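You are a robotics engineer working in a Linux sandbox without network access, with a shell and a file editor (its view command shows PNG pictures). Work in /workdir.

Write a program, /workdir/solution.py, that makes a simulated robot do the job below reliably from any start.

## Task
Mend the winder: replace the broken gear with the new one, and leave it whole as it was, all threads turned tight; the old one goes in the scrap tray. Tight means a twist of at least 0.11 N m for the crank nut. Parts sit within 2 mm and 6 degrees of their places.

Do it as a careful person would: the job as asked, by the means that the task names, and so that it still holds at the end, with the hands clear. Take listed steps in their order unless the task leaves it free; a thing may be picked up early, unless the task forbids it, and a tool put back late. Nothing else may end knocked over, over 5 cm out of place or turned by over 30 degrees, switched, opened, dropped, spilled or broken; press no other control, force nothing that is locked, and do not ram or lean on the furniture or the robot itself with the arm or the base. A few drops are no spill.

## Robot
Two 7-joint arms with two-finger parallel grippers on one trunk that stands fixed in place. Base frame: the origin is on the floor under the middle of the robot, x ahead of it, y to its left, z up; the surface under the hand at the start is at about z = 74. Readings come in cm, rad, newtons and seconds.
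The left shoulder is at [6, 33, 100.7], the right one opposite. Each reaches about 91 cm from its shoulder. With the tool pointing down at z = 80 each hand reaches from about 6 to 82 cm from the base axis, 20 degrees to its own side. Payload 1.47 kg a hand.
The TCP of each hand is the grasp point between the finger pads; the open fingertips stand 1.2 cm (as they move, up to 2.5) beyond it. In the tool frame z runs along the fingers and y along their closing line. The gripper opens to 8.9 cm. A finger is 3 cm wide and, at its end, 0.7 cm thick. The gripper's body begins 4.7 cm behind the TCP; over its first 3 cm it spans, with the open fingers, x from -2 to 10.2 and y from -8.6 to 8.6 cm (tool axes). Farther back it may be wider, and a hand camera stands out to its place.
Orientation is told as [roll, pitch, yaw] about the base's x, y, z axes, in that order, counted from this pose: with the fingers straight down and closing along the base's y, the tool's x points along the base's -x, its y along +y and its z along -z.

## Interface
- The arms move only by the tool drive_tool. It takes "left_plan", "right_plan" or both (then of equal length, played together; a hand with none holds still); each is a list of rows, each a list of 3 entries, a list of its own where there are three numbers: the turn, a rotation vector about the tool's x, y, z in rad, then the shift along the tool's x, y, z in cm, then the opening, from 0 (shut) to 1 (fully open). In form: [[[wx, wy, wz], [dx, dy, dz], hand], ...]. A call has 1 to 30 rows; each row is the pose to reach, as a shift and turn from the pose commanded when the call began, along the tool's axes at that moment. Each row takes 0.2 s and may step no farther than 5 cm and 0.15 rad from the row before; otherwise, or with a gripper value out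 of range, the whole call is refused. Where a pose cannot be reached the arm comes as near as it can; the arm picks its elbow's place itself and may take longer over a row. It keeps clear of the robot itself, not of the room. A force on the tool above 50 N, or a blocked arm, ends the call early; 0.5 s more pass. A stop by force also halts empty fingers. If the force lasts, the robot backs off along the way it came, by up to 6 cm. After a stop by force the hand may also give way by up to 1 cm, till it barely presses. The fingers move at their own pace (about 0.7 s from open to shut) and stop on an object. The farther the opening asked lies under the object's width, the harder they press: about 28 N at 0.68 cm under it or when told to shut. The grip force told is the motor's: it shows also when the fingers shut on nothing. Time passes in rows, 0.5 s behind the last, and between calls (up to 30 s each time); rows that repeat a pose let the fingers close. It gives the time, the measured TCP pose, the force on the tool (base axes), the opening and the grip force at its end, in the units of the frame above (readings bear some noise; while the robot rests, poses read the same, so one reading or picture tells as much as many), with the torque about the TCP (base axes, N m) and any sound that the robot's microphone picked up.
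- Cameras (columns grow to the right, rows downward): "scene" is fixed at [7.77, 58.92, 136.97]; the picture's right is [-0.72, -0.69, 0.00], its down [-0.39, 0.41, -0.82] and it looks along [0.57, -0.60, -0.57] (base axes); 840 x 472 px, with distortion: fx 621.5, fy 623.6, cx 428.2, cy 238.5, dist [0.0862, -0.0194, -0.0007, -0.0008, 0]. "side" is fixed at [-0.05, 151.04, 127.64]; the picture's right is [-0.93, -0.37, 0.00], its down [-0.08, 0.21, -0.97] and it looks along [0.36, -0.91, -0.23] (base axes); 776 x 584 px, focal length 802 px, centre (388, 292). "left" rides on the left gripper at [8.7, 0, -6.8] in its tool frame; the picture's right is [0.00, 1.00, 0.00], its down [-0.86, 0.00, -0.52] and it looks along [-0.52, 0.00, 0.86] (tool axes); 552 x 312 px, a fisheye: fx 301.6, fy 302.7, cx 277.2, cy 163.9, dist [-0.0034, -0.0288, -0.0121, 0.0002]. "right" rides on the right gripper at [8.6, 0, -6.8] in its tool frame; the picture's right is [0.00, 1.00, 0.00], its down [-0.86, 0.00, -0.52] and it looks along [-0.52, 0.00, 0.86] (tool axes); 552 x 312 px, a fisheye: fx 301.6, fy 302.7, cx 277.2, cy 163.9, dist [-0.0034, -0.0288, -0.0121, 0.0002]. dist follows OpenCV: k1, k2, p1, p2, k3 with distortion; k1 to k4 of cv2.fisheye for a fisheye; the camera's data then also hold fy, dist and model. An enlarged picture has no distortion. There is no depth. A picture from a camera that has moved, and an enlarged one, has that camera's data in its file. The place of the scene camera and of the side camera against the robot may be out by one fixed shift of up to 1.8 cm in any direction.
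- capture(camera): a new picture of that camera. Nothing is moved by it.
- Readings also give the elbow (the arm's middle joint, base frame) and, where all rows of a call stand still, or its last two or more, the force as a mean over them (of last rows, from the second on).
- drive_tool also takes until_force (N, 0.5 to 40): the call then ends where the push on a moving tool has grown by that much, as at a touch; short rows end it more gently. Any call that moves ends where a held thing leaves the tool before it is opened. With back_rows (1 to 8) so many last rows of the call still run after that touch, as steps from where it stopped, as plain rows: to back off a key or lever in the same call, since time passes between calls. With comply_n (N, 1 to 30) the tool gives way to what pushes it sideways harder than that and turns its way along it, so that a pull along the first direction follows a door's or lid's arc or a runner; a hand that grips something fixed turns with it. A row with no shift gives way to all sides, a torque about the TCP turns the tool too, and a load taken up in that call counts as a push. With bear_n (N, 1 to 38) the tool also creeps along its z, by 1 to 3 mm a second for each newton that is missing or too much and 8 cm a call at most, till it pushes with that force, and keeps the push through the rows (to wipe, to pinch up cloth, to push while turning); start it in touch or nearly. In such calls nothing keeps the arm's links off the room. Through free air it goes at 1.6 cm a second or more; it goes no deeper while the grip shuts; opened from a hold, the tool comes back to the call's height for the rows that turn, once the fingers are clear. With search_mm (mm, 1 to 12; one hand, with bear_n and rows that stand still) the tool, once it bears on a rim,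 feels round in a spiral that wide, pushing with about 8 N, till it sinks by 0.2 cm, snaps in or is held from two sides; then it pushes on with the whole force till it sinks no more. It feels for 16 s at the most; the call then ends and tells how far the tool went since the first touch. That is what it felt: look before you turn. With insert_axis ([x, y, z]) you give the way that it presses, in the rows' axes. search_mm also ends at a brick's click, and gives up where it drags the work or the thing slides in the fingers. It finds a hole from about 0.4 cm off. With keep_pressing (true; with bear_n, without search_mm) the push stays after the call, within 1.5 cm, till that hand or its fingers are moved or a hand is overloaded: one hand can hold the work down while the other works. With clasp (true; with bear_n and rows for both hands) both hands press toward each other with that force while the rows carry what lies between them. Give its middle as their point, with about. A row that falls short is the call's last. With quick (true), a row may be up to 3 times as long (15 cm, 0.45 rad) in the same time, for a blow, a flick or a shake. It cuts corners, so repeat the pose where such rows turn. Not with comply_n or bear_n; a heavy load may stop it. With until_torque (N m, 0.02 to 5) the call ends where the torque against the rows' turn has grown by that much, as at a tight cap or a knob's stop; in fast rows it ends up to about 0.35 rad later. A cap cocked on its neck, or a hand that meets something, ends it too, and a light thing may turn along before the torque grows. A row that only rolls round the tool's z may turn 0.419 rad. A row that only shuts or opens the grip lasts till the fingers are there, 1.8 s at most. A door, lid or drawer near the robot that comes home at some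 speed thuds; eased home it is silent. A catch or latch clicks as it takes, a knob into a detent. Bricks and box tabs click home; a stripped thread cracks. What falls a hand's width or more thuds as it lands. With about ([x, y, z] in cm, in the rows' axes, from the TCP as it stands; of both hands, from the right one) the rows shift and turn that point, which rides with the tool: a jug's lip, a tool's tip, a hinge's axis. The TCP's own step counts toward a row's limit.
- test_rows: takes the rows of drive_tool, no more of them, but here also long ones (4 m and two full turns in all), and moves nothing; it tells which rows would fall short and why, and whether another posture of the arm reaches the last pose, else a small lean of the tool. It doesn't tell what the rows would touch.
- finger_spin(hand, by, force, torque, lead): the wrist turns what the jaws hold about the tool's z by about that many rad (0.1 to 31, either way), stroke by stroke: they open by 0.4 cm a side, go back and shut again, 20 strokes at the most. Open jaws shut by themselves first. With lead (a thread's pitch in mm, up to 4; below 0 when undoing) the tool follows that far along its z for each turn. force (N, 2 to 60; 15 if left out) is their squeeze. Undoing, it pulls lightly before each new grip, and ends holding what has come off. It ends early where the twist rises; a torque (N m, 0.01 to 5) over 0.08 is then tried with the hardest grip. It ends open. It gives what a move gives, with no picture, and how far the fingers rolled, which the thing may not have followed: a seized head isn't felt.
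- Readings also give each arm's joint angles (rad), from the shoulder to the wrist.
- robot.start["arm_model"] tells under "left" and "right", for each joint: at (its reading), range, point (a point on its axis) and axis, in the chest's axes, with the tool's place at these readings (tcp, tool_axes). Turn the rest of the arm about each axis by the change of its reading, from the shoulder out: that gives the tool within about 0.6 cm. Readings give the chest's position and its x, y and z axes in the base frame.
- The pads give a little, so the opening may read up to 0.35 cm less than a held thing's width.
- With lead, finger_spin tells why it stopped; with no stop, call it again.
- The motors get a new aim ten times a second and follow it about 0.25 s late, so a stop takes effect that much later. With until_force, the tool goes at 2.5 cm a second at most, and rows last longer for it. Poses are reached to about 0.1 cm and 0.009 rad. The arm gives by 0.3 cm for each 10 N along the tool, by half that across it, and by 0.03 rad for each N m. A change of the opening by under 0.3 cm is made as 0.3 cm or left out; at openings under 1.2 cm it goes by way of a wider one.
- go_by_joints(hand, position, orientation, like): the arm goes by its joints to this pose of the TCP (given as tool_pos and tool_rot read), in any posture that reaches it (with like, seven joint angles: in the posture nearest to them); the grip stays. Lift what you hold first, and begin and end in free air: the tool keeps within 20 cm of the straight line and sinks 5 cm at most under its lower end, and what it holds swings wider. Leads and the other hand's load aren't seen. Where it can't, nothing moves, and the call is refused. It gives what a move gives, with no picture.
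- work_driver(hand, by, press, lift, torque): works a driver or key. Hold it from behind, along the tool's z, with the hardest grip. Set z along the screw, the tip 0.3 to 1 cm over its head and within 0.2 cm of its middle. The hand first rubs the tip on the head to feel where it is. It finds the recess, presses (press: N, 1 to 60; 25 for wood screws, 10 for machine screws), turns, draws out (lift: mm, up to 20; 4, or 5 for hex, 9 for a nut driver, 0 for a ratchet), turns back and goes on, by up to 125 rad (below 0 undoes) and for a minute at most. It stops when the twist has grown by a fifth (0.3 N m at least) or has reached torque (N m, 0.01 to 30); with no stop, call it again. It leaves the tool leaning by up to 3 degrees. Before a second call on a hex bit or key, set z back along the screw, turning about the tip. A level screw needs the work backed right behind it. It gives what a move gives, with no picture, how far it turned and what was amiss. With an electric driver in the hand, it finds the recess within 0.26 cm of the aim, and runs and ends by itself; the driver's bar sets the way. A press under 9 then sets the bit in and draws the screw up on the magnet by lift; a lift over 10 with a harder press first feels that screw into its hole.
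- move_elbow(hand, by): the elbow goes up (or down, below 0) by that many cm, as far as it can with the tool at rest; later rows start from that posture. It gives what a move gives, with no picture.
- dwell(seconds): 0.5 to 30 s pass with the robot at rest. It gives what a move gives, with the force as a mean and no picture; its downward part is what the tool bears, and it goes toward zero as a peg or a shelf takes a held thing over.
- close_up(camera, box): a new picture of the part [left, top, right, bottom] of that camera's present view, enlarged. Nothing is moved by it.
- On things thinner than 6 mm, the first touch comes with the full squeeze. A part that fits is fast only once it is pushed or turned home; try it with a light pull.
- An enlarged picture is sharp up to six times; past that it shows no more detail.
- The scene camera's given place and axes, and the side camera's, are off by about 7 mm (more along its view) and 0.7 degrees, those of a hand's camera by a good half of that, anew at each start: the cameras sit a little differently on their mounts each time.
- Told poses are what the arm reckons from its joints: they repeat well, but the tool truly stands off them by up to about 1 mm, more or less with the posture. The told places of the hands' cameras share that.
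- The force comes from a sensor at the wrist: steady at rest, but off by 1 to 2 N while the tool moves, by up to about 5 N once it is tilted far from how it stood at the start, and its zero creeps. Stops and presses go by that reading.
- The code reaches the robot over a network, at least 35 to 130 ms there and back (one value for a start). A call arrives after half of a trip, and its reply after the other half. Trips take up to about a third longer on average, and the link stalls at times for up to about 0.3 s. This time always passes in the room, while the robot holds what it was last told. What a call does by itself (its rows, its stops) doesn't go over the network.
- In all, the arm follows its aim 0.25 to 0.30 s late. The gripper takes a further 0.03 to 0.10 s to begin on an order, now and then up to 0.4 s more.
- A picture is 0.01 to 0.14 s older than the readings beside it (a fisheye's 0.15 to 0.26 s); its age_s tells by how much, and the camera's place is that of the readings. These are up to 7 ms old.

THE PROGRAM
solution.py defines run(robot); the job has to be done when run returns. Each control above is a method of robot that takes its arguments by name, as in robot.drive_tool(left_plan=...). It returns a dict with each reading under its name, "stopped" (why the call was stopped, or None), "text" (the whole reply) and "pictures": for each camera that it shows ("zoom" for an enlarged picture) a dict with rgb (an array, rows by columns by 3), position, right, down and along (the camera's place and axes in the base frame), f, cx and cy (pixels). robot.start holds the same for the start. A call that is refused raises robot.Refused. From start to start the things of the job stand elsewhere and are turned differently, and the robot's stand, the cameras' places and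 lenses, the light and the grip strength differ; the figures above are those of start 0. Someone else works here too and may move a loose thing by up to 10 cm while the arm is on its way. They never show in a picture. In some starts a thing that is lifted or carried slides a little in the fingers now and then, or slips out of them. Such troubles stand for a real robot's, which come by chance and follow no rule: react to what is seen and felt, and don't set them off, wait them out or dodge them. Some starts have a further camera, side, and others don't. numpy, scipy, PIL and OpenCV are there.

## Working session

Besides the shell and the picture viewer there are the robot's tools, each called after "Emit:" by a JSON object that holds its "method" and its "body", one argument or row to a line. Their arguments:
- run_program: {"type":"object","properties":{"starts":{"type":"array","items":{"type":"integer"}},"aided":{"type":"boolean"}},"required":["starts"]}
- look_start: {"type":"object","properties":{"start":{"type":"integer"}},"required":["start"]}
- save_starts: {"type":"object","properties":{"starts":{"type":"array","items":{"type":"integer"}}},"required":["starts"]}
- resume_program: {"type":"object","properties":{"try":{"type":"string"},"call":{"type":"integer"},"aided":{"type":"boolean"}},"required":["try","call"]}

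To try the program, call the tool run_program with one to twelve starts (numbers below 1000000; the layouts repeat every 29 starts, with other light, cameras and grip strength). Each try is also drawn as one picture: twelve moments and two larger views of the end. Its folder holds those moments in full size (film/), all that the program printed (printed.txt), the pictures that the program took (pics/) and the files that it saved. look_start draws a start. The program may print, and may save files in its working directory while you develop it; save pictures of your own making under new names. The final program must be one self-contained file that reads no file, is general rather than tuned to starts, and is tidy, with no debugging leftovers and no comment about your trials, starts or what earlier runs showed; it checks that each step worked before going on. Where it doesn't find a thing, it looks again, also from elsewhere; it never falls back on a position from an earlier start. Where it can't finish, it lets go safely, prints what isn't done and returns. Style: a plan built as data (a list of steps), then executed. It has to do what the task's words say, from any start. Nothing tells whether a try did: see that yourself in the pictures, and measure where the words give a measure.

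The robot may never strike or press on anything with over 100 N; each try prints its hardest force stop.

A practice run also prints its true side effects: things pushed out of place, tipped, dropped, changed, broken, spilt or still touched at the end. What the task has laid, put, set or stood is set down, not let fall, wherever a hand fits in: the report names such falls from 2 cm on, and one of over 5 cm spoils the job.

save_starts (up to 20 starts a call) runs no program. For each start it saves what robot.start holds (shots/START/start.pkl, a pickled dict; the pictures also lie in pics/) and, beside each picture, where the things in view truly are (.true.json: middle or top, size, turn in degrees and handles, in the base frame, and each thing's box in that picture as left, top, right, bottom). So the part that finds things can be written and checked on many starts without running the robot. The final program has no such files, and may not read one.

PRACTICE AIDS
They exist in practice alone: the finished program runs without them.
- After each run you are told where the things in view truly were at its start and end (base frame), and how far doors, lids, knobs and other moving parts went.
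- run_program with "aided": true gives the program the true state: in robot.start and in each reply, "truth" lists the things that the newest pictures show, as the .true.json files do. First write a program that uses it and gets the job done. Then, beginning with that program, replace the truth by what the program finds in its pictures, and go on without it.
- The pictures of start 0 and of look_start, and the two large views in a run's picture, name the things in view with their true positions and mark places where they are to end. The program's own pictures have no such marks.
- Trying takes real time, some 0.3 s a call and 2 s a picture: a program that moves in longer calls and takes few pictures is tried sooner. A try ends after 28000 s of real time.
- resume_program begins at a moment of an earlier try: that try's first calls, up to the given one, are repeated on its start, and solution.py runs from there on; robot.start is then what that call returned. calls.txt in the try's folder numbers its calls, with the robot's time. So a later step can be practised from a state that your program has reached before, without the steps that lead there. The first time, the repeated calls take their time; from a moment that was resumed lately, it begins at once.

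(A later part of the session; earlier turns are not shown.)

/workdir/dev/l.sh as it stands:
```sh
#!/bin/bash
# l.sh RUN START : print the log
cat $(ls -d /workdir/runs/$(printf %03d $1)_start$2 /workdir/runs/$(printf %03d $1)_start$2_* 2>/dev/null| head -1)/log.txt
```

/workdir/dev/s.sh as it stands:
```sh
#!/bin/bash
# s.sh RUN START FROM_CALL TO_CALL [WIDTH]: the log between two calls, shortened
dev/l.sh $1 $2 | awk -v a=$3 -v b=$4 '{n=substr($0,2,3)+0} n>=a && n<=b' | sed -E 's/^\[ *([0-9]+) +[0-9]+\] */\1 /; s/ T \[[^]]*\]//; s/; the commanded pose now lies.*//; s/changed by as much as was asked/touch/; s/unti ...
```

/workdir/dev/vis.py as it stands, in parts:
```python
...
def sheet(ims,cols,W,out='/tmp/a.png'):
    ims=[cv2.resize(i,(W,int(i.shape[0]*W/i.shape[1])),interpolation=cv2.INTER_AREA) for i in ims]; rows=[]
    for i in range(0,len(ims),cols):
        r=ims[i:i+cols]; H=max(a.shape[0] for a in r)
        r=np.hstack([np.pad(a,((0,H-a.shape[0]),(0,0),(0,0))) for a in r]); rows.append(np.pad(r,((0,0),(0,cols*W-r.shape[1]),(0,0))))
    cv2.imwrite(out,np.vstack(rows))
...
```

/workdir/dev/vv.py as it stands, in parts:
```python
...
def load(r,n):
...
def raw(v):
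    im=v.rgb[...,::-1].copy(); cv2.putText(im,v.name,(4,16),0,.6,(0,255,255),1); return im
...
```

Emit:
{"method": "run_program", "body": {
  "starts": [19,20,21,22,23,24,25,26,27,28,2,31],
  "aided": true
}}

```text
start 19: the program ran to its end; ended at 1133 s after 319 calls; force stops 0; side effects: none; picture: runs/028_start19/film.png
truly, at the start (base frame, cm): winder base middle [59.3, 9.1, 80.1], turned -65.0 degrees; new gear middle [65.4, -22.1, 76.4], turned -40.0 degrees; spindle pinion middle [57.3, 13.4, 78.3], turned -65.0 degrees; gear guard middle [59.8, 8.1, 78.8], turned -65.0 degrees; winder crank middle [62.1, 3.0, 80.7], turned -65.0 degrees; winding cone middle [57.3, 13.4, 83.3], turned -65.0 degrees; crank nut middle [61.3, 4.6, 80.9], turned -65.0 degrees; broken gear middle [61.3, 4.6, 78.3], turned -65.0 degrees; scrap tray top [51.6, -15.1, 75.2], turned -4.0 degrees; scrap tray middle [51.6, -15.1, 75.8], turned -94.0 degrees; winder parts board middle [58.4, 5.7, 74.4], turned -94.0 degrees
truly, at the end (base frame, cm): winder base middle [59.2, 9.2, 80.1], turned -66.0 degrees; new gear middle [61.2, 4.7, 78.3], turned -65.0 degrees; spindle pinion middle [57.3, 13.5, 78.3], turned -71.0 degrees; gear guard middle [59.7, 8.1, 78.8], turned -66.0 degrees; winder crank middle [61.9, 3.0, 80.7], turned -65.0 degrees; winding cone middle [57.3, 13.5, 83.3], turned -71.0 degrees; crank nut middle [61.2, 4.7, 80.9], turned 30.0 degrees; broken gear middle [51.7, -15.0, 76.8], turned -65.0 degrees; scrap tray top [51.6, -15.1, 75.2], turned -4.0 degrees; lavender soap middle [57.0, 65.0, 75.0], turned -95.0 degrees; scrap tray middle [51.6, -15.1, 75.8], turned -94.0 degrees; cedar ring middle [58.0, 73.0, 74.8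], turned 90.0 degrees; folded jumper middle [40.4, 80.5, 78.3], turned -89.0 degrees; folded jumper middle [41.0, 81.3, 75.8], turned -91.0 degrees
the left arm fell short; looking again
the cone slipped out of the left hand; looking again
the crank slipped out of the left hand; looking again
the crank slipped out of the left hand; looking again
the crank slipped out of the left hand; looking again
calls 319 pictures 71 t 1133 real 2390

start 20: the program ran to its end; ended at 1216 s after 380 calls; force stops 0; side effects: none; picture: runs/028_start20/film.png
truly, at the start (base frame, cm): winder base middle [64.9, 11.8, 80.1], turned -85.0 degrees; new gear middle [75.9, -13.5, 76.4], turned 77.0 degrees; gear guard middle [65.0, 10.7, 78.8], turned -85.0 degrees; winder crank middle [65.5, 5.1, 80.7], turned -85.0 degrees; winding cone middle [64.4, 16.4, 83.3], turned -85.0 degrees; crank nut middle [65.3, 6.9, 80.9], turned -85.0 degrees; broken gear middle [65.3, 6.9, 78.3], turned -85.0 degrees; scrap tray top [61.4, -8.7, 75.2], turned -80.0 degrees; scrap tray middle [61.4, -8.7, 75.8], turned -170.0 degrees; winder parts board middle [65.0, 14.2, 74.4], turned -91.0 degrees
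truly, at the end (base frame, cm): winder base middle [64.8, 11.7, 80.1], turned -85.0 degrees; new gear middle [65.2, 6.8, 78.3], turned 95.0 degrees; gear guard middle [64.9, 10.6, 78.8], turned -85.0 degrees; winder crank middle [65.4, 5.0, 80.7], turned -85.0 degrees; winding cone middle [64.4, 16.4, 83.3], turned -86.0 degrees; crank nut middle [65.2, 6.8, 80.9], turned -77.0 degrees; broken gear middle [61.3, -8.6, 76.8], turned -84.0 degrees; scrap tray top [61.4, -8.7, 75.2], turned -80.0 degrees; lavender soap middle [62.0, 70.0, 75.0], turned -95.0 degrees; winder parts board middle [65.0, 14.2, 74.4], turned -91.0 degrees; cedar ring middle [63.0, 78.0, 74.8], turned 90.0 degrees
the right arm fell short; looking again
the right arm fell short; looking again
the right arm fell short; looking again
the guard slipped out of the left hand; looking again
the guard slipped out of the left hand; looking again
the guard slipped out of the left hand; looking again
the nut slipped out of the left hand; looking again
calls 380 pictures 82 t 1216 real 2498

start 21: the program ran to its end; ended at 965 s after 299 calls; force stops 0; side effects: none; picture: runs/028_start21/film.png
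truly, at the start (base frame, cm): winder base middle [63.0, 22.1, 80.1], turned -99.0 degrees; new gear middle [73.9, -17.6, 76.4], turned -13.0 degrees; gear guard middle [62.8, 21.0, 78.8], turned -99.0 degrees; winder crank middle [62.0, 15.4, 80.7], turned -99.0 degrees; winding cone middle [63.7, 26.7, 83.3], turned -99.0 degrees; crank nut middle [62.2, 17.2, 80.9], turned -99.0 degrees; broken gear middle [62.2, 17.2, 78.3], turned -99.0 degrees; scrap tray top [63.0, 0.3, 75.2], turned 86.0 degrees; scrap tray middle [63.0, 0.3, 75.8], turned -4.0 degrees; winder parts board middle [62.7, 12.6, 74.4], turned -90.0 degrees
truly, at the end (base frame, cm): winder base middle [63.0, 22.0, 80.1], turned -99.0 degrees; new gear middle [62.2, 17.2, 78.3], turned -8.0 degrees; gear guard middle [62.8, 20.9, 78.8], turned -99.0 degrees; winder crank middle [61.9, 15.4, 80.7], turned -98.0 degrees; winding cone middle [63.7, 26.7, 83.3], turned -99.0 degrees; crank nut middle [62.2, 17.1, 80.9], turned -104.0 degrees; broken gear middle [63.0, 0.5, 76.8], turned -98.0 degrees; scrap tray top [63.0, 0.3, 75.2], turned 86.0 degrees; lavender soap middle [62.0, 65.0, 75.0], turned -95.0 degrees; folded jumper middle [45.4, 80.5, 78.3], turned -89.0 degrees; cedar ring middle [63.0, 73.0, 74.8], turned 90.0 degrees; folded jumper middle [46.0, 81.3, 75.8], turned -91.0 degrees; winder parts board middle [62.7, 12.6, 74.4], turned -90.0 degrees; woollens tray middle [43.5, 83.5, 75.1], turned -90.0 degrees
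the nut slipped out of the left hand; looking again
the nut slipped out of the left hand; looking again
the new gear slipped out of the left hand; looking again
calls 299 pictures 66 t 965 real 1780

start 22: the program ran to its end; ended at 442 s after 110 calls; force stops 0; side effects: none; picture: runs/028_start22/film.png
truly, at the start (base frame, cm): winder base middle [64.3, 9.9, 80.1], turned -103.0 degrees; new gear middle [68.6, -23.2, 76.4], turned 152.0 degrees; gear guard middle [64.1, 8.8, 78.8], turned -103.0 degrees; winder crank middle [62.8, 3.4, 80.7], turned -103.0 degrees; winding cone middle [65.4, 14.5, 83.3], turned -103.0 degrees; crank nut middle [63.2, 5.1, 80.9], turned -103.0 degrees; broken gear middle [63.2, 5.1, 78.3], turned -103.0 degrees; scrap tray top [55.0, -13.7, 75.2], turned -7.0 degrees; scrap tray middle [55.0, -13.7, 75.8], turned -97.0 degrees; winder parts board middle [62.9, 6.7, 74.4], turned -97.0 degrees
truly, at the end (base frame, cm): winder base middle [64.3, 9.9, 80.1], turned -103.0 degrees; new gear middle [68.6, -23.2, 76.4], turned 152.0 degrees; spindle pinion middle [65.4, 14.5, 78.3], turned -103.0 degrees; gear guard middle [64.1, 8.8, 78.8], turned -103.0 degrees; winder crank middle [57.8, 13.1, 76.9], turned -105.0 degrees; winding cone middle [46.0, 10.9, 78.7], turned -103.0 degrees; crank nut middle [64.2, -5.2, 75.5], turned 174.0 degrees; broken gear middle [63.2, 5.2, 78.3], turned -103.0 degrees; scrap tray top [55.0, -13.7, 75.2], turned -7.0 degrees; lavender soap middle [62.0, 60.0, 75.0], turned -95.0 degrees; folded jumper middle [45.4, 75.5, 78.3], turned -89.0 degrees; cedar ring middle [63.0, 68.0, 74.8], turned 90.0 degrees; folded jumper middle [46.0, 76.3, 75.8], turned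 -91.0 degrees; scrap tray middle [55.0, -13.7, 75.8], turned -97.0 degrees; woollens tray middle [43.5, 78.5, 75.1], turned -90.0 degrees
the crank slipped out of the left hand; looking again
no hand can get at the crank; looking again
no hand can get at the crank; looking again
no hand can get at the crank; looking again
no hand can get at the crank; looking again
no hand can get at the crank; looking again
no hand can get at the crank; looking again
no hand can get at the crank; looking again
no hand can get at the crank; looking again
no hand can get at the crank; looking again
no hand can get at the crank; looking again
no hand can get at the crank; looking again
Stopped: no attempt with the crank worked. Not done: take the crank off, take the guard off, lay the broken gear in the scrap tray, see how the small wheels stand, put the new gear on, put the guard on, put the crank on, screw the crank nut tight, put the cone on, see that the crank points as it did.
calls 110 pictures 30 t 441 real 1074

start 23: the program ran to its end; ended at 1022 s after 287 calls; force stops 0; side effects: none; picture: runs/028_start23/film.png
truly, at the start (base frame, cm): winder base middle [59.5, 20.6, 80.1], turned -80.0 degrees; new gear middle [67.4, -10.1, 76.4], turned 32.0 degrees; spindle pinion middle [58.7, 25.2, 78.3], turned -80.0 degrees; gear guard middle [59.7, 19.5, 78.8], turned -80.0 degrees; winder crank middle [60.6, 14.0, 80.7], turned -80.0 degrees; winding cone middle [58.7, 25.2, 83.3], turned -80.0 degrees; crank nut middle [60.3, 15.8, 80.9], turned -80.0 degrees; broken gear middle [60.3, 15.8, 78.3], turned -80.0 degrees; scrap tray top [48.6, -4.2, 75.2], turned -109.0 degrees; scrap tray middle [48.6, -4.2, 75.8], turned 161.0 degrees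; winder parts board middle [58.8, 9.1, 74.4], turned -92.0 degrees; lavender soap middle [57.0, 65.0, 75.0], turned -95.0 degrees; cedar ring middle [58.0, 73.0, 74.8], turned 90.0 degrees; folded jumper middle [40.4, 80.5, 78.3], turned -89.0 degrees; folded jumper middle [41.0, 81.3, 75.8], turned -91.0 degrees
truly, at the end (base frame, cm): winder base middle [59.4, 20.6, 80.1], turned -81.0 degrees; new gear middle [60.2, 15.7, 78.3], turned 101.0 degrees; spindle pinion middle [58.7, 25.2, 78.3], turned -65.0 degrees; gear guard middle [59.6, 19.5, 78.8], turned -81.0 degrees; winder crank middle [60.6, 14.0, 80.7], turned -79.0 degrees; winding cone middle [58.7, 25.2, 83.3], turned -65.0 degrees; crank nut middle [60.2, 15.7, 80.9], turned -74.0 degrees; broken gear middle [48.6, -4.2, 76.8], turned -73.0 degrees; scrap tray top [48.6, -4.2, 75.2], turned -109.0 degrees; lavender soap middle [57.0, 65.0, 75.0], turned -95.0 degrees; cedar ring middle [58.0, 73.0, 74.8], turned 90.0 degrees; folded jumper middle [40.4, 80.5, 78.3], turned -89.0 degrees; folded jumper middle [41.0, 81.3, 75.8], turned -91.0 degrees
the cone slipped out of the left hand; looking again
the crank slipped out of the left hand; looking again
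the crank slipped out of the left hand; looking again
the broken gear slipped out of the left hand; looking again
the guard is not where it was; looking again
calls 287 pictures 68 t 1022 real 2149

start 24: the program ran to its end; ended at 1652 s after 592 calls; force stops 0; side effects: none; picture: runs/028_start24/film.png
truly, at the start (base frame, cm): winder base middle [55.9, 8.8, 80.1], turned -97.0 degrees; new gear middle [61.8, -19.8, 76.4], turned 36.0 degrees; gear guard middle [55.8, 7.7, 78.8], turned -97.0 degrees; winder crank middle [55.1, 2.1, 80.7], turned -97.0 degrees; winding cone middle [56.5, 13.5, 83.3], turned -97.0 degrees; crank nut middle [55.3, 3.9, 80.9], turned -97.0 degrees; broken gear middle [55.3, 3.9, 78.3], turned -97.0 degrees; scrap tray top [47.9, -11.6, 75.2], turned -96.0 degrees; scrap tray middle [47.9, -11.6, 75.8], turned 174.0 degrees; lavender soap middle [57.0, 55.0, 75.0], turned -95.0 degrees; winder parts board middle [57.9, 0.3, 74.4], turned -89.0 degrees; cedar ring middle [58.0, 63.0, 74.8], turned 90.0 degrees
truly, at the end (base frame, cm): winder base middle [55.9, 8.8, 80.1], turned -97.0 degrees; new gear middle [55.4, 3.9, 78.3], turned -6.0 degrees; gear guard middle [55.8, 7.7, 78.8], turned -97.0 degrees; winder crank middle [55.2, 2.1, 80.7], turned -96.0 degrees; winding cone middle [56.5, 13.4, 83.3], turned -106.0 degrees; crank nut middle [55.3, 3.9, 80.9], turned -88.0 degrees; broken gear middle [47.9, -11.6, 76.8], turned -98.0 degrees; scrap tray top [48.0, -11.6, 75.2], turned -96.0 degrees; lavender soap middle [57.0, 55.0, 75.0], turned -95.0 degrees; cedar ring middle [58.0, 63.0, 74.8], turned 90.0 degrees; folded jumper middle [40.4, 70.5, 78.3], turned -89.0 degrees;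 folded jumper middle [41.0, 71.3, 75.8], turned -91.0 degrees; woollens tray middle [38.5, 73.5, 75.1], turned -90.0 degrees; scrap tray middle [48.0, -11.6, 75.8], turned 174.0 degrees
the cone slipped out of the left hand; looking again
the cone slipped out of the right hand; looking again
the guard slipped out of the right hand; looking again
the new gear slipped out of the right hand; looking again
the cone is not where it was; looking again
the fingers did not close on the cone; looking again
the right arm fell short; looking again
calls 592 pictures 157 t 1652 real 2651

start 25: the program ran to its end; ended at 637 s after 163 calls; force stops 0; side effects: none; picture: runs/028_start25/film.png
truly, at the start (base frame, cm): winder base middle [54.4, 1.0, 80.1], turned -75.0 degrees; new gear middle [69.8, -21.3, 76.4], turned -128.0 degrees; gear guard middle [54.6, -0.1, 78.8], turned -75.0 degrees; winder crank middle [56.1, -5.5, 80.7], turned -75.0 degrees; winding cone middle [53.2, 5.5, 83.3], turned -75.0 degrees; crank nut middle [55.6, -3.8, 80.9], turned -75.0 degrees; broken gear middle [55.6, -3.8, 78.3], turned -75.0 degrees; scrap tray top [54.0, -18.4, 75.2], turned 4.0 degrees; scrap tray middle [54.0, -18.4, 75.8], turned -86.0 degrees; winder parts board middle [58.0, 3.2, 74.4], turned -86.0 degrees
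truly, at the end (base frame, cm): winder base middle [54.4, 1.0, 80.1], turned -75.0 degrees; new gear middle [69.8, -21.3, 76.4], turned -128.0 degrees; spindle pinion middle [53.2, 5.5, 78.3], turned -75.0 degrees; gear guard middle [54.6, -0.1, 78.8], turned -75.0 degrees; winder crank middle [56.1, -5.5, 80.7], turned -74.0 degrees; winding cone middle [50.7, 18.0, 79.5], turned -75.0 degrees; crank nut middle [60.9, 0.8, 75.8], turned 110.0 degrees; broken gear middle [55.6, -3.8, 78.3], turned -74.0 degrees; scrap tray top [54.0, -18.4, 75.2], turned 4.0 degrees; lavender soap middle [57.0, 65.0, 75.0], turned -95.0 degrees; scrap tray middle [54.0, -18.4, 75.8], turned -86.0 degrees; cedar ring middle [58.0, 73.0, 74.8], turned 90.0 degrees; folded jumper middle [40.4, 80.5, 78.3], turned -89.0 degrees; folded jumper middle [41.0, 81.3, 75.8], turned -91.0 degrees
the nut slipped out of the left hand; looking again
no hand can stand the nut up; looking again
no hand can stand the nut up; looking again
no hand can stand the nut up; looking again
no hand can stand the nut up; looking again
no hand can stand the nut up; looking again
no hand can stand the nut up; looking again
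no hand can stand the nut up; looking again
no hand can stand the nut up; looking again
no hand can stand the nut up; looking again
no hand can stand the nut up; looking again
no hand can stand the nut up; looking again
Stopped: no attempt with the nut worked. Not done: unscrew the crank nut, take the crank off, take the guard off, lay the broken gear in the scrap tray, see how the small wheels stand, put the new gear on, put the guard on, put the crank on, screw the crank nut tight, put the cone on, see that the crank points as it did.
calls 163 pictures 61 t 637 real 1534

start 26: the program ran to its end; ended at 1035 s after 314 calls; force stops 0; side effects: none; picture: runs/028_start26/film.png
truly, at the start (base frame, cm): winder base middle [60.0, 21.3, 80.1], turned -86.0 degrees; new gear middle [70.9, -16.3, 76.3], turned 176.0 degrees; gear guard middle [60.0, 20.2, 78.8], turned -86.0 degrees; winder crank middle [60.5, 14.6, 80.7], turned -86.0 degrees; winding cone middle [59.6, 26.0, 83.3], turned -86.0 degrees; crank nut middle [60.3, 16.4, 80.9], turned -86.0 degrees; broken gear middle [60.3, 16.4, 78.3], turned -86.0 degrees; scrap tray top [65.7, 0.9, 75.2], turned 78.0 degrees; winder parts board middle [59.1, 12.5, 74.4], turned -93.0 degrees; scrap tray middle [65.7, 0.9, 75.8], turned -12.0 degrees
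truly, at the end (base frame, cm): winder base middle [59.9, 21.4, 80.1], turned -86.0 degrees; new gear middle [60.3, 16.5, 78.3], turned -175.0 degrees; gear guard middle [60.1, 20.2, 78.8], turned -86.0 degrees; winder crank middle [60.5, 14.7, 80.7], turned -85.0 degrees; winding cone middle [59.6, 26.1, 83.3], turned 5.0 degrees; crank nut middle [60.3, 16.5, 80.9], turned -74.0 degrees; broken gear middle [65.9, 0.9, 76.8], turned -85.0 degrees; scrap tray top [65.7, 1.0, 75.2], turned 78.0 degrees; lavender soap middle [57.0, 70.0, 75.0], turned -95.0 degrees; cedar ring middle [58.0, 78.0, 74.8], turned 90.0 degrees; winder parts board middle [59.1, 12.5, 74.4], turned -93.0 degrees
the left arm fell short; looking again
the nut slipped out of the left hand; looking again
the crank slipped out of the left hand; looking again
the crank slipped out of the left hand; looking again
the left arm was stopped: stopped in row 5 (left hand): the arm was blocked (hand on something outside); the commanded pose is now the measured one; looking again
the broken gear slipped out of the left hand; looking again
calls 314 pictures 75 t 1035 real 2104

start 27: the program ran to its end; ended at 1114 s after 340 calls; force stops 0; side effects: none; picture: runs/028_start27/film.png
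truly, at the start (base frame, cm): winder base middle [72.1, 13.9, 80.1], turned -99.0 degrees; new gear middle [78.8, -11.1, 76.4], turned 92.0 degrees; gear guard middle [71.9, 12.8, 78.8], turned -99.0 degrees; winder crank middle [71.0, 7.2, 80.7], turned -99.0 degrees; winding cone middle [72.8, 18.5, 83.3], turned -99.0 degrees; crank nut middle [71.3, 9.0, 80.9], turned -99.0 degrees; broken gear middle [71.3, 9.0, 78.3], turned -99.0 degrees; scrap tray top [62.6, -6.2, 75.2], turned -1.0 degrees; scrap tray middle [62.6, -6.2, 75.8], turned -91.0 degrees
truly, at the end (base frame, cm): winder base middle [72.3, 13.8, 80.1], turned -98.0 degrees; new gear middle [71.6, 9.0, 78.3], turned 82.0 degrees; gear guard middle [72.1, 12.7, 78.8], turned -98.0 degrees; winder crank middle [71.3, 7.2, 80.7], turned -98.0 degrees; winding cone middle [72.9, 18.5, 83.3], turned -97.0 degrees; crank nut middle [71.6, 9.0, 80.9], turned 67.0 degrees; broken gear middle [62.6, -6.2, 76.8], turned -99.0 degrees; scrap tray top [62.6, -6.2, 75.2], turned -1.0 degrees; lavender soap middle [67.0, 70.0, 75.0], turned -95.0 degrees
the crank slipped out of the left hand; looking again
the guard slipped out of the left hand; looking again
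the guard slipped out of the left hand; looking again
the nut slipped out of the left hand; looking again
the nut is gone from between the fingers; looking again
the nut is gone from between the fingers; looking again
the nut is stuck; looking again
calls 340 pictures 77 t 1114 real 2138

start 28: the program ran to its end; ended at 1023 s after 268 calls; force stops 0; side effects: none; picture: runs/028_start28/film.png
truly, at the start (base frame, cm): winder base middle [58.6, 3.5, 80.1], turned -87.0 degrees; new gear middle [64.9, -16.4, 76.4], turned 70.0 degrees; spindle pinion middle [58.3, 8.2, 78.3], turned -87.0 degrees; gear guard middle [58.6, 2.4, 78.8], turned -87.0 degrees; winder crank middle [58.9, -3.2, 80.7], turned -87.0 degrees; winding cone middle [58.3, 8.2, 83.3], turned -87.0 degrees; crank nut middle [58.8, -1.4, 80.9], turned -87.0 degrees; broken gear middle [58.8, -1.4, 78.3], turned -87.0 degrees; scrap tray top [50.7, -14.1, 75.2], turned -7.0 degrees; scrap tray middle [50.7, -14.1, 75.8], turned -97.0 degrees; winder parts board middle [58.5, 6.3, 74.4], turned -97.0 degrees
truly, at the end (base frame, cm): winder base middle [58.5, 3.5, 80.1], turned -87.0 degrees; new gear middle [58.7, -1.4, 78.3], turned 92.0 degrees; spindle pinion middle [58.3, 8.2, 78.3], turned -88.0 degrees; gear guard middle [58.6, 2.4, 78.8], turned -87.0 degrees; winder crank middle [58.8, -3.2, 80.7], turned -88.0 degrees; winding cone middle [58.3, 8.2, 83.3], turned -88.0 degrees; crank nut middle [58.7, -1.4, 80.9], turned -36.0 degrees; broken gear middle [50.7, -14.1, 76.8], turned -87.0 degrees; scrap tray top [50.7, -14.1, 75.2], turned -7.0 degrees; lavender soap middle [57.0, 65.0, 75.0], turned -95.0 degrees; scrap tray middle [50.7, -14.1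, 75.8], turned -97.0 degrees; cedar ring middle [58.0, 73.0, 74.8], turned 90.0 degrees; folded jumper middle [40.4, 80.5, 78.3], turned -89.0 degrees; folded jumper middle [41.0, 81.3, 75.8], turned -91.0 degrees
the guard slipped out of the left hand; looking again
the guard slipped out of the left hand; looking again
the guard is not where it was; looking again
the guard slipped out of the left hand; looking again
calls 268 pictures 63 t 1023 real 2195

start 2: the program ran to its end; ended at 1098 s after 324 calls; force stops 0; side effects: none; picture: runs/028_start2/film.png
truly, at the start (base frame, cm): winder base middle [55.1, 20.1, 80.1], turned -91.0 degrees; new gear middle [69.5, -6.9, 76.4], turned 95.0 degrees; gear guard middle [55.1, 19.0, 78.8], turned -91.0 degrees; winder crank middle [55.0, 13.4, 80.7], turned -91.0 degrees; winding cone middle [55.2, 24.8, 83.3], turned -91.0 degrees; crank nut middle [55.0, 15.2, 80.9], turned -91.0 degrees; broken gear middle [55.0, 15.2, 78.3], turned -91.0 degrees; scrap tray top [56.0, 0.2, 75.2], turned 71.0 degrees; scrap tray middle [56.0, 0.2, 75.8], turned -19.0 degrees; winder parts board middle [58.3, 11.6, 74.4], turned -89.0 degrees; lavender soap middle [57.0, 65.0, 75.0], turned -95.0 degrees; cedar ring middle [58.0, 73.0, 74.8], turned 90.0 degrees
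truly, at the end (base frame, cm): winder base middle [55.1, 20.1, 80.1], turned -91.0 degrees; new gear middle [55.0, 15.2, 78.3], turned 88.0 degrees; gear guard middle [55.0, 19.0, 78.8], turned -91.0 degrees; winder crank middle [54.9, 13.4, 80.7], turned -92.0 degrees; winding cone middle [55.1, 24.8, 83.3], turned 171.0 degrees; crank nut middle [55.0, 15.2, 80.9], turned -84.0 degrees; broken gear middle [56.0, 0.2, 76.8], turned -90.0 degrees; scrap tray top [55.9, 0.2, 75.2], turned 71.0 degrees; lavender soap middle [57.0, 65.0, 75.0], turned -95.0 degrees; cedar ring middle [58.0, 73.0, 74.8], turned 90.0 degrees; folded jumper middle [40.4, 80.5, 78.3], turned -89.0 degrees; folded jumper middle [41.0, 81.3, 75.8], turned -91.0 degrees; winder parts board middle [58.3, 11.6, 74.4], turned -89.0 degrees
the cone slipped out of the left hand; looking again
the guard slipped out of the left hand; looking again
the guard slipped out of the right hand; looking again
the cone slipped out of the left hand; looking again
calls 324 pictures 72 t 1098 real 2264

start 31: the program ran to its end; ended at 1722 s after 545 calls; force stops 0; side effects: none; picture: runs/028_start31/film.png
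truly, at the start (base frame, cm): winder base middle [55.1, 20.2, 80.1], turned -91.0 degrees; new gear middle [69.5, -6.9, 76.4], turned 95.0 degrees; gear guard middle [55.1, 19.0, 78.8], turned -91.0 degrees; winder crank middle [55.0, 13.4, 80.7], turned -91.0 degrees; winding cone middle [55.2, 24.8, 83.3], turned -91.0 degrees; crank nut middle [55.0, 15.2, 80.9], turned -91.0 degrees; broken gear middle [55.0, 15.2, 78.3], turned -91.0 degrees; scrap tray top [56.0, 0.2, 75.2], turned 71.0 degrees; scrap tray middle [56.0, 0.2, 75.8], turned -19.0 degrees; winder parts board middle [58.3, 11.6, 74.4], turned -89.0 degrees
truly, at the end (base frame, cm): winder base middle [55.0, 20.1, 80.1], turned -91.0 degrees; new gear middle [54.9, 15.1, 78.3], turned 89.0 degrees; idler gear middle [55.0, 21.2, 77.2], turned -91.0 degrees; spindle pinion middle [55.1, 24.7, 78.3], turned -91.0 degrees; gear guard middle [52.4, 29.6, 82.7], turned -42.0 degrees; winder crank middle [66.0, 27.6, 76.9], turned -91.0 degrees; winding cone middle [52.8, -14.6, 79.5], turned 10.0 degrees; crank nut middle [66.1, 19.6, 75.5], turned -84.0 degrees; broken gear middle [55.7, 5.6, 78.4], turned -90.0 degrees; scrap tray top [56.0, 0.2, 75.2], turned 71.0 degrees; lavender soap middle [57.0, 65.0, 75.0], turned -95.0 degrees; cedar ring middle [58.0, 73.0, 74.8], turned 90.0 degrees; folded jumper middle [40.4, 80.5, 78.3], turned -89.0 degrees; folded jumper middle [41.0, 81.3, 75.8], turned -91.0 degrees; winder parts board middle [58.3, 11.6, 74.4], turned -89.0 degrees
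the cone slipped out of the left hand; looking again
the broken gear slipped out of the left hand; looking again
the guard slipped out of the left hand; looking again
the guard is not where it was; looking again
no hand can get at the guard; looking again
the guard is not where it was; looking again
the guard is not where it was; looking again
the guard is not where it was; looking again
the guard is not where it was; looking again
the guard is not where it was; looking again
no hand can get at the guard; looking again
no hand can get at the guard; looking again
no hand can get at the guard; looking again
no hand can get at the guard; looking again
Stopped: no attempt with the guard worked. Not done: put the guard on, put the crank on, screw the crank nut tight, put the cone on, see that the crank points as it did.
calls 545 pictures 148 t 1722 real 2781
```

```bash
cd /workdir; for s in 22 25 31; do ls runs/028_start$s/v*.pkl | tail -1; done; python - <<'EOF'
exec(open('/workdir/dev/vv.py').read().split("if __name__")[0])
ims=[raw(load('28.22',30)),raw(load('28.25',60)),raw(load('28.25',61)),raw(load('28.31',146)),raw(load('28.31',147)),raw(load('28.31',148))]
sheet(ims,3,450)
EOF
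grep "FORCED\|TROUBLE\|sight guard\|= guard" runs/028_start31/log.txt | sed -E 's/^\[ *([0-9]+) +[0-9]+\] */\1 /' | cut -c1-170 | sed -n 1,34p
```

```text
runs/028_start22/v030.pkl
runs/028_start25/v061.pkl
runs/028_start31/v148.pkl
29 FORCED DROP cone 13
29 TROUBLE the cone slipped out of the left hand
94 = guard [54.90 15.24 77.83] y-90.8 t0.0 seat [ 0. -0.  0.] | err [-0.15  0.03 -0.07] dyaw 0.2 tilt 0
103 = guard [57.54 39.54 76.19] y1.4 t0.2 seat [24.41 -1.61  0.  ] | err [-0.15 -0.05 -0.1 ] dyaw 0.4 tilt 0
109 = guard [57.53 39.50 74.74] y0.8 t0.1 seat [24.37 -3.07  0.  ] | err [-0.16 -0.06 -0.06] dyaw -0.2 tilt 0
111 = guard [57.55 39.47 74.77] y1.0 t0.0 seat [24.34 -3.03  0.  ] | err [-0.14 -0.1  -0.03] dyaw 0.0 tilt 0
111 = guard [57.55 39.47 74.77] y1.0 t0.0 seat [24.34 -3.03  0.  ] | err [-0.14 -0.1  -0.03] dyaw 0.0 tilt 0
119 FORCED DROP broken gear 6
119 TROUBLE the broken gear slipped out of the left hand
160 = guard [57.55 39.47 74.77] y1.0 t0.0 seat [24.44 -3.08  0.  ] | err [-0.14 -0.1  -0.03] dyaw 0.0 tilt 0
169 FORCED DROP guard 12
169 TROUBLE the guard slipped out of the left hand
174 sight guard v[40] [54.6  26.01 75.99] 16s 0.40 [51.56 24.59 82.73] y-96.0 t43.5 | err [-1.36 -1.43  1.49] dyaw -54.0 tilt 67 next 0.31/t39 0.29/t37 0.28/t41 0.24/t37 
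178 sight guard v[41, 42] [51.54 28.27 83.64] 28s 0.32 [55.86 25.83 79.47] y88.8 t1.5 | err [ 3.35 -7.55 -2.3 ] dyaw 130.8 tilt 67 next 0.24/t6
180 sight guard v[43] [54.6  26.01 75.99] 16s 0.47 [54.41 25.79 78.77] y88.7 t1.7 | err [ 1.94 -7.6  -3.02] dyaw 130.7 tilt 67 next 0.30/t38 0.29/t41 0.28/t37 0.24/t39 0.
184 sight guard v[44, 45] [54.32 22.   79.63] 28s 0.30 [56.43 16.56 80.30] y-90.6 t37.8 | err [ 4.72 -9.34 -1.39] dyaw -48.6 tilt 67 next 0.27/t5 0.25/t15 0.24/t6
186 sight guard v[46] [47.88 29.33 75.99] 13s 0.39 [55.83 29.74 82.85] y83.8 t36.4 | err [ 3.08 -3.55 -1.06] dyaw 125.8 tilt 67 next 0.37/t36 0.31/t40 0.25/t40 0.22/t37 0
190 sight guard v[47, 48] [55.75 26.41 81.03] 27s 0.40 [54.45 17.56 78.85] y-91.2 t1.1 | err [ 2.13 -8.26 -2.88] dyaw -49.2 tilt 67 next 0.39/t1 0.26/t38 0.25/t2 0.25/t7 
192 sight guard v[49] [65.88 29.69 75.99] 14s 0.38 [69.09 34.81 83.54] y87.8 t43.7 | err [17.29  1.48  1.8 ] dyaw 129.8 tilt 67 next 0.35/t35 0.20/t42 0.18/t43 0.18/t39 0
194 sight guard v[50] [48.24 11.34 75.99] 13s 0.47 [52.88 6.27 80.46] y141.1 t25.6 | err [  3.51 -25.72  -2.77] dyaw -176.9 tilt 67 next 0.43/t26 0.41/t5 0.42/t37 0.42/t3
198 sight guard v[51, 52] [55.59  3.9  79.26] 27s 0.30 [54.23 6.56 82.65] y89.3 t36.6 | err [  1.84 -26.72  -1.33] dyaw 131.3 tilt 67 next 0.29/t27 0.28/t37 0.28/t36 0.27
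202 sight guard v[53, 54] [50.66  8.26 83.35] 26s nothing
204 sight guard v[55] [66.23 11.69 75.99] 15s 0.35 [57.75 21.29 79.78] y89.4 t42.7 | err [  5.85 -12.15  -2.43] dyaw 131.4 tilt 67 next 0.34/t44 0.30/t11 0.28/t26 0.25/t2
206 sight guard v[56] [47.53 47.33 75.99] 11s 0.43 [40.34 56.39 81.57] y-61.0 t38.1 | err [-13.9   29.95  -2.47] dyaw -19.0 tilt 67 next 0.38/t38 0.38/t38 0.37/t38 0.35/t
210 sight guard v[57, 58] [38.5  59.09 79.64] 9s nothing
214 sight guard v[59, 60] [43.76 57.25 81.08] 8s nothing
216 sight guard v[61] [65.52 47.68 75.99] 13s 0.26 [61.58 48.38 79.28] y-71.7 t40.6 | err [ 7.83 20.97 -0.5 ] dyaw -29.7 tilt 67 next 0.25/t38 0.25/t39 0.23/t40 0.24/t38 
218 sight guard v[62] [29.89 28.98 75.99] 5s 0.33 [25.10 24.92 81.65] y58.5 t36.3 | err [-29.29  -7.91  -1.93] dyaw 100.5 tilt 67 next 0.31/t40 0.28/t27 0.27/t26 0.21/t39
222 sight guard v[63] [30.24 10.98 75.99] 6s 0.24 [40.20 1.15 78.93] y-86.0 t39.7 | err [-13.03 -25.89  -0.95] dyaw -44.0 tilt 67 next 0.24/t40 0.23/t40 0.23/t39 0.21/t41
226 sight guard v[64] [29.53 46.97 75.99] 6s 0.24 [23.84 48.97 80.07] y67.3 t36.2 | err [-30.27  15.87  -2.77] dyaw 109.3 tilt 67 next 0.20/t39 0.19/t39 0.17/t38 0.19/t27
230 sight guard v[65] [48.59 -6.66 75.99] 12s 0.31 [50.57 -14.22 78.71] y-111.5 t41.5 | err [ -1.54 -40.54  -1.91] dyaw -69.5 tilt 67 next 0.26/t38 0.25/t42 0.25/t44 0.20
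232 sight guard v[66] [66.59 -6.31 75.99] 12s 0.82 [59.96 -16.19 78.85] y-119.1 t40.0 | err [  9.43 -43.82  -1.06] dyaw -77.1 tilt 67 next 0.77/t40 0.75/t40 0.69/t40 0.68
236 sight guard v[67, 68] [ 61.82 -13.73  81.07] 19s nothing
240 sight guard v[69, 70] [62.04 -9.44 84.67] 22s 0.25 [63.38 -12.94 85.63] y2.7 t36.3 | err [  7.18 -42.7    2.09] dyaw 44.7 tilt 67 next 
```

View /tmp/a.png

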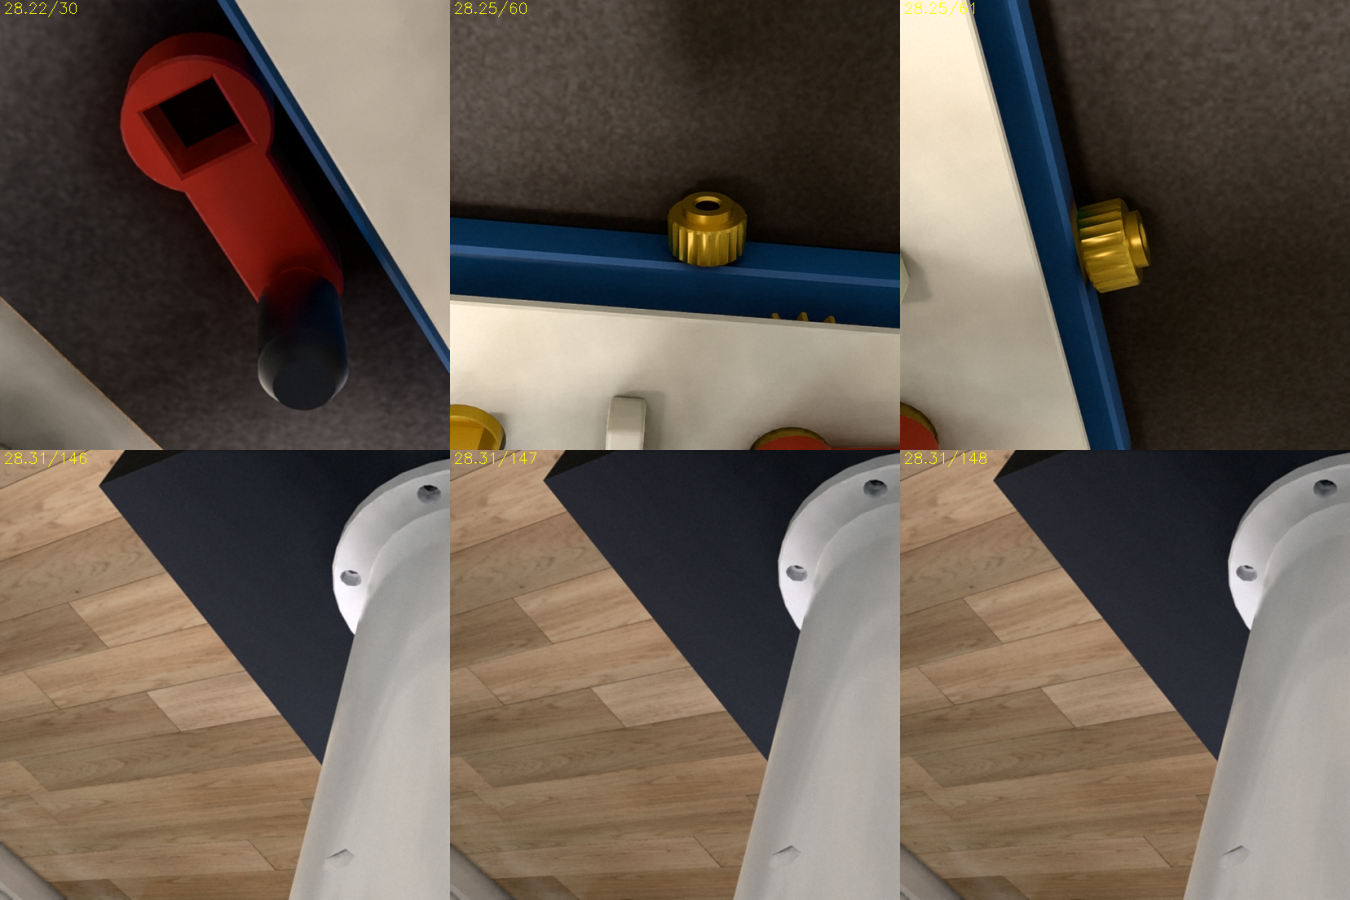

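```bash
cd /workdir; n=$(grep "FORCED DROP nut" runs/028_start27/log.txt | cut -c2-4); echo $n; dev/s.sh 28 27 $n $((n+75)) 175 | grep -v "fit in sightings\|look_\|review\|locate\|inspect\|choose\|^[0-9]* *\. l [0-9]*  ->" | sed -E 's/ J \[[^]]*\]//' | head -64
```

```text
240
240 FORCED DROP nut 7
240 TROUBLE the nut slipped out of the left hand
240 recover nut
242 hunt nut
245 sight nut v[54] [71.26  9.17 75.97] 3s 0.80 [71.24 9.15 80.71] y51.3 t0.8 | err [-0.05  0.14 -0.09] dyaw -14.7 tilt 0 next 0.58/t15 0.58/t15 0.45/t61 0.44/t59 0.31
245 examine nut
249 sight nut v[55, 56] [71.25  9.14 81.41] 3s 0.82 [71.20 9.15 80.67] y51.3 t1.4 | err [-0.09  0.16 -0.13] dyaw -14.7 tilt 0 next 
249 fit nut v[55, 56] (False,) score 0.82 n607 free [71.20 9.15 80.67] y51.3 t1.3 | err [-0.08  0.15 -0.13] dyaw -14.7 tilt 0 0.3s
249 = nut [71.20 9.15 80.67] y51.3 t1.3 seat [0.04 0.57 0.02] | err [-0.08  0.15 -0.13] dyaw -14.7 tilt 0
249 = nut [71.20 9.15 80.67] y51.3 t1.3 seat [0.04 0.57 0.02] | err [-0.08  0.15 -0.13] dyaw -14.7 tilt 0
249 approach left nut 
252 fit nut v[57] (False,) score 0.88 n300 free [71.30 9.21 80.74] y51.3 t0.5 | err [-0.01  0.21 -0.06] dyaw -14.7 tilt 0 0.2s
254 . l 11 {'uf': 5} -> [70.8, 9.09, 83.71] [0.004, 0.202, -2.772] F [-1.1, 0.4, -0.3] o 3.36  
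255 . l finge  {'by': 12.566370614359172, 'force': 25, 'lead': 1.0, 'torque': 0.2} -> [70.62, 8.88, 84.44] [-0.124, 0.173, 2.852] F [-1.5, 0.4, 0.5] o 0.0 J [0.4, 0.8, 0.1, 1.
255 recover nut
257 hunt nut
260 sight nut v[58] [71.29  9.21 75.97] 3s 0.83 [71.53 9.06 80.59] y0.0 t1.9 | err [-0.05  0.15 -0.11] dyaw 3.0 tilt 0 next 0.58/t18 0.56/t17 0.49/t73 0.48/t73 0.54
260 examine nut
264 sight nut v[59, 60] [71.56  9.04 81.29] 3s 0.73 [71.51 9.04 80.61] y0.0 t3.4 | err [-0.06  0.16 -0.09] dyaw 3.0 tilt 0 next 0.38/t60 0.30/t44
264 fit nut v[59, 60] (False,) score 0.73 n606 free [71.51 9.04 80.61] y0.0 t3.4 | err [-0.06  0.16 -0.09] dyaw 3.0 tilt 0 0.3s
264 = nut [71.51 9.04 80.61] y0.0 t3.4 seat [0.29 0.51 0.06] | err [-0.06  0.16 -0.09] dyaw 3.0 tilt 0
264 = nut [71.51 9.04 80.61] y0.0 t3.4 seat [0.29 0.51 0.06] | err [-0.06  0.16 -0.09] dyaw 3.0 tilt 0
264 approach left nut 
267 fit nut v[61] (False,) score 0.87 n301 free [71.63 9.12 80.62] y0.0 t0.2 | err [ 0.03  0.22 -0.08] dyaw 3.0 tilt 0 0.2s
269 . l 11 {'uf': 5} -> [71.18, 8.86, 83.57] [0.0, 0.202, -2.616] F [-0.8, 0.7, -0.5] o 3.4  
270 . l finge  {'by': 12.566370614359172, 'force': 25, 'lead': 1.0, 'torque': 0.2} -> [70.85, 8.79, 84.32] [-0.122, -0.167, 1.082] F [-1.8, 0.8, 0.5] o 0.0 J [0.2, 0.8, 0.3, 1
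270 recover nut
272 hunt nut
275 sight nut v[62] [71.63  9.12 75.97] 2s 0.83 [71.67 8.99 80.40] y0.0 t0.5 | err [-0.03  0.1  -0.1 ] dyaw 24.0 tilt 0 next 0.47/t169 0.65/t25 0.65/t25 0.47/t169 0.
275 examine nut
279 sight nut v[63, 64] [71.67  9.   81.1 ] 3s 0.85 [71.68 8.98 80.44] y-94.3 t0.3 | err [-0.02  0.08 -0.06] dyaw 19.7 tilt 0 next 
279 fit nut v[63, 64] (False,) score 0.85 n606 free [71.68 8.98 80.44] y-94.3 t0.3 | err [-0.02  0.08 -0.06] dyaw 19.7 tilt 0 0.2s
279 = nut [71.68 8.98 80.44] y-94.3 t0.3 seat [0.47 0.34 0.  ] | err [-0.02  0.08 -0.06] dyaw 19.7 tilt 0
279 = nut [71.68 8.98 80.44] y-94.3 t0.3 seat [0.47 0.34 0.  ] | err [-0.02  0.08 -0.06] dyaw 19.7 tilt 0
279 approach left nut 
282 fit nut v[65] (False,) score 0.87 n300 free [71.67 9.03 80.47] y-94.3 t0.3 | err [-0.03  0.12 -0.03] dyaw 19.7 tilt 0 0.2s
284 . l 11 {'uf': 5} -> [71.53, 9.49, 83.45] [0.0, 0.194, 2.019] F [-1.7, 0.1, -0.3] o 3.44  
285 lift left nut
286 . l 4 {'uf': 9} -> [71.45, 9.44, 83.47] [0.004, 0.192, 2.019] F [-0.4, -2.0, -0.2] o 2.16 row 4: F touch
287 release left nut
290 = nut [71.63 9.03 80.47] y-94.3 t0.4 seat [0.41 0.38 0.01] | err [-0.06  0.03 -0.03] dyaw 23.7 tilt 0
290 TROUBLE the nut is stuck
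290 recover nut
293 fit winder v[66] (False,) score 0.69 n1053 flat [71.64 9.04 74.76] y-97.8 t0.1 | err [ 0.    0.1  -0.05] dyaw 0.2 tilt 0 0.4s
293 = winder [71.64 9.04 74.76] y-97.8 t0.1 seat [0. 0. 0.] | err [ 0.    0.1  -0.05] dyaw 0.2 tilt 0
298 fit winder v[67, 68] (False,) score 0.52 n2207 flat [71.57 9.08 74.75] y-97.5 t0.1 | err [-0.08  0.15 -0.06] dyaw 0.5 tilt 0 0.8s
298 fit nut v[67, 68] (False,) score 0.55 n609 free [71.61 9.07 80.39] y-94.3 t0.4 | err [-0.08  0.07 -0.11] dyaw 23.7 tilt 0 0.3s
298 = nut [71.61 9.07 80.39] y-94.3 t0.4 seat [0.04 0.29 0.01] | err [-0.08  0.07 -0.11] dyaw 23.7 tilt 0
298 approach left nut 
300 fit winder v[69] (False,) score 0.62 n1010 flat [71.54 9.16 74.76] y-97.9 t0.1 | err [-0.09  0.2  -0.04] dyaw 0.1 tilt 0 0.5s
302 . l 10 {'uf': 5} -> [71.67, 9.6, 83.34] [-0.01, -0.197, -1.653] F [-1.8, 0.1, -0.2] o 3.4  
303 . l finge  {'by': 12.566370614359172, 'force': 25, 'lead': 1.0, 'torque': 0.2} -> [71.7, 9.51, 83.58] [0.024, 0.201, 1.494] F [-1.7, 0.6, -0.1] o 3.16 J [0.1, 1.0, 0.4, 1.
305 . l finge  {'by': 12.566370614359172, 'force': 25, 'lead': 1.0, 'torque': 0.2} -> [71.59, 9.04, 83.49] [-0.005, 0.0, 0.754] F [-1.4, 0.4, -0.3] o 3.16 J [0.2, 1.0, 0.4, 0.
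307 . l finge  {'by': 12.566370614359172, 'force': 25, 'lead': 1.0, 'torque': 0.2} -> [71.52, 9.04, 83.52] [-0.007, 0.0, 0.736] F [-1.1, 0.3, -0.5] o 3.16 J [0.2, 1.0, 0.4, 0.
307 release left nut
310 = nut [71.54 9.15 80.11] y-97.9 t0.1 seat [ 0. -0.  0.] | err [-0.06  0.15 -0.09] dyaw 15.1 tilt 0
315 fit winder v[70, 71] (False,) score 0.61 n2170 flat [71.50 9.08 74.75] y-97.8 t0.1 | err [-0.13  0.15 -0.06] dyaw 0.2 tilt 0 0.8s
315 fit nut v[70, 71] (False,) score 0.70 n609 free [71.55 9.05 80.05] y-97.9 t0.9 | err [-0.04  0.04 -0.15] dyaw 15.1 tilt 0 0.2s
315 = nut [71.55 9.05 80.05] y-97.9 t0.9 seat [ 0.06 -0.05  0.02] | err [-0.04  0.04 -0.15] dyaw 15.1 tilt 0
315 carry_out  cone
315 = cone [73.91 30.86 74.76] y-98.7 t0.1 seat [12.33 -3.74  0.  ] | err [-0.08  0.06  0.01] dyaw 0.3 tilt 0
315 approach left cone 
```

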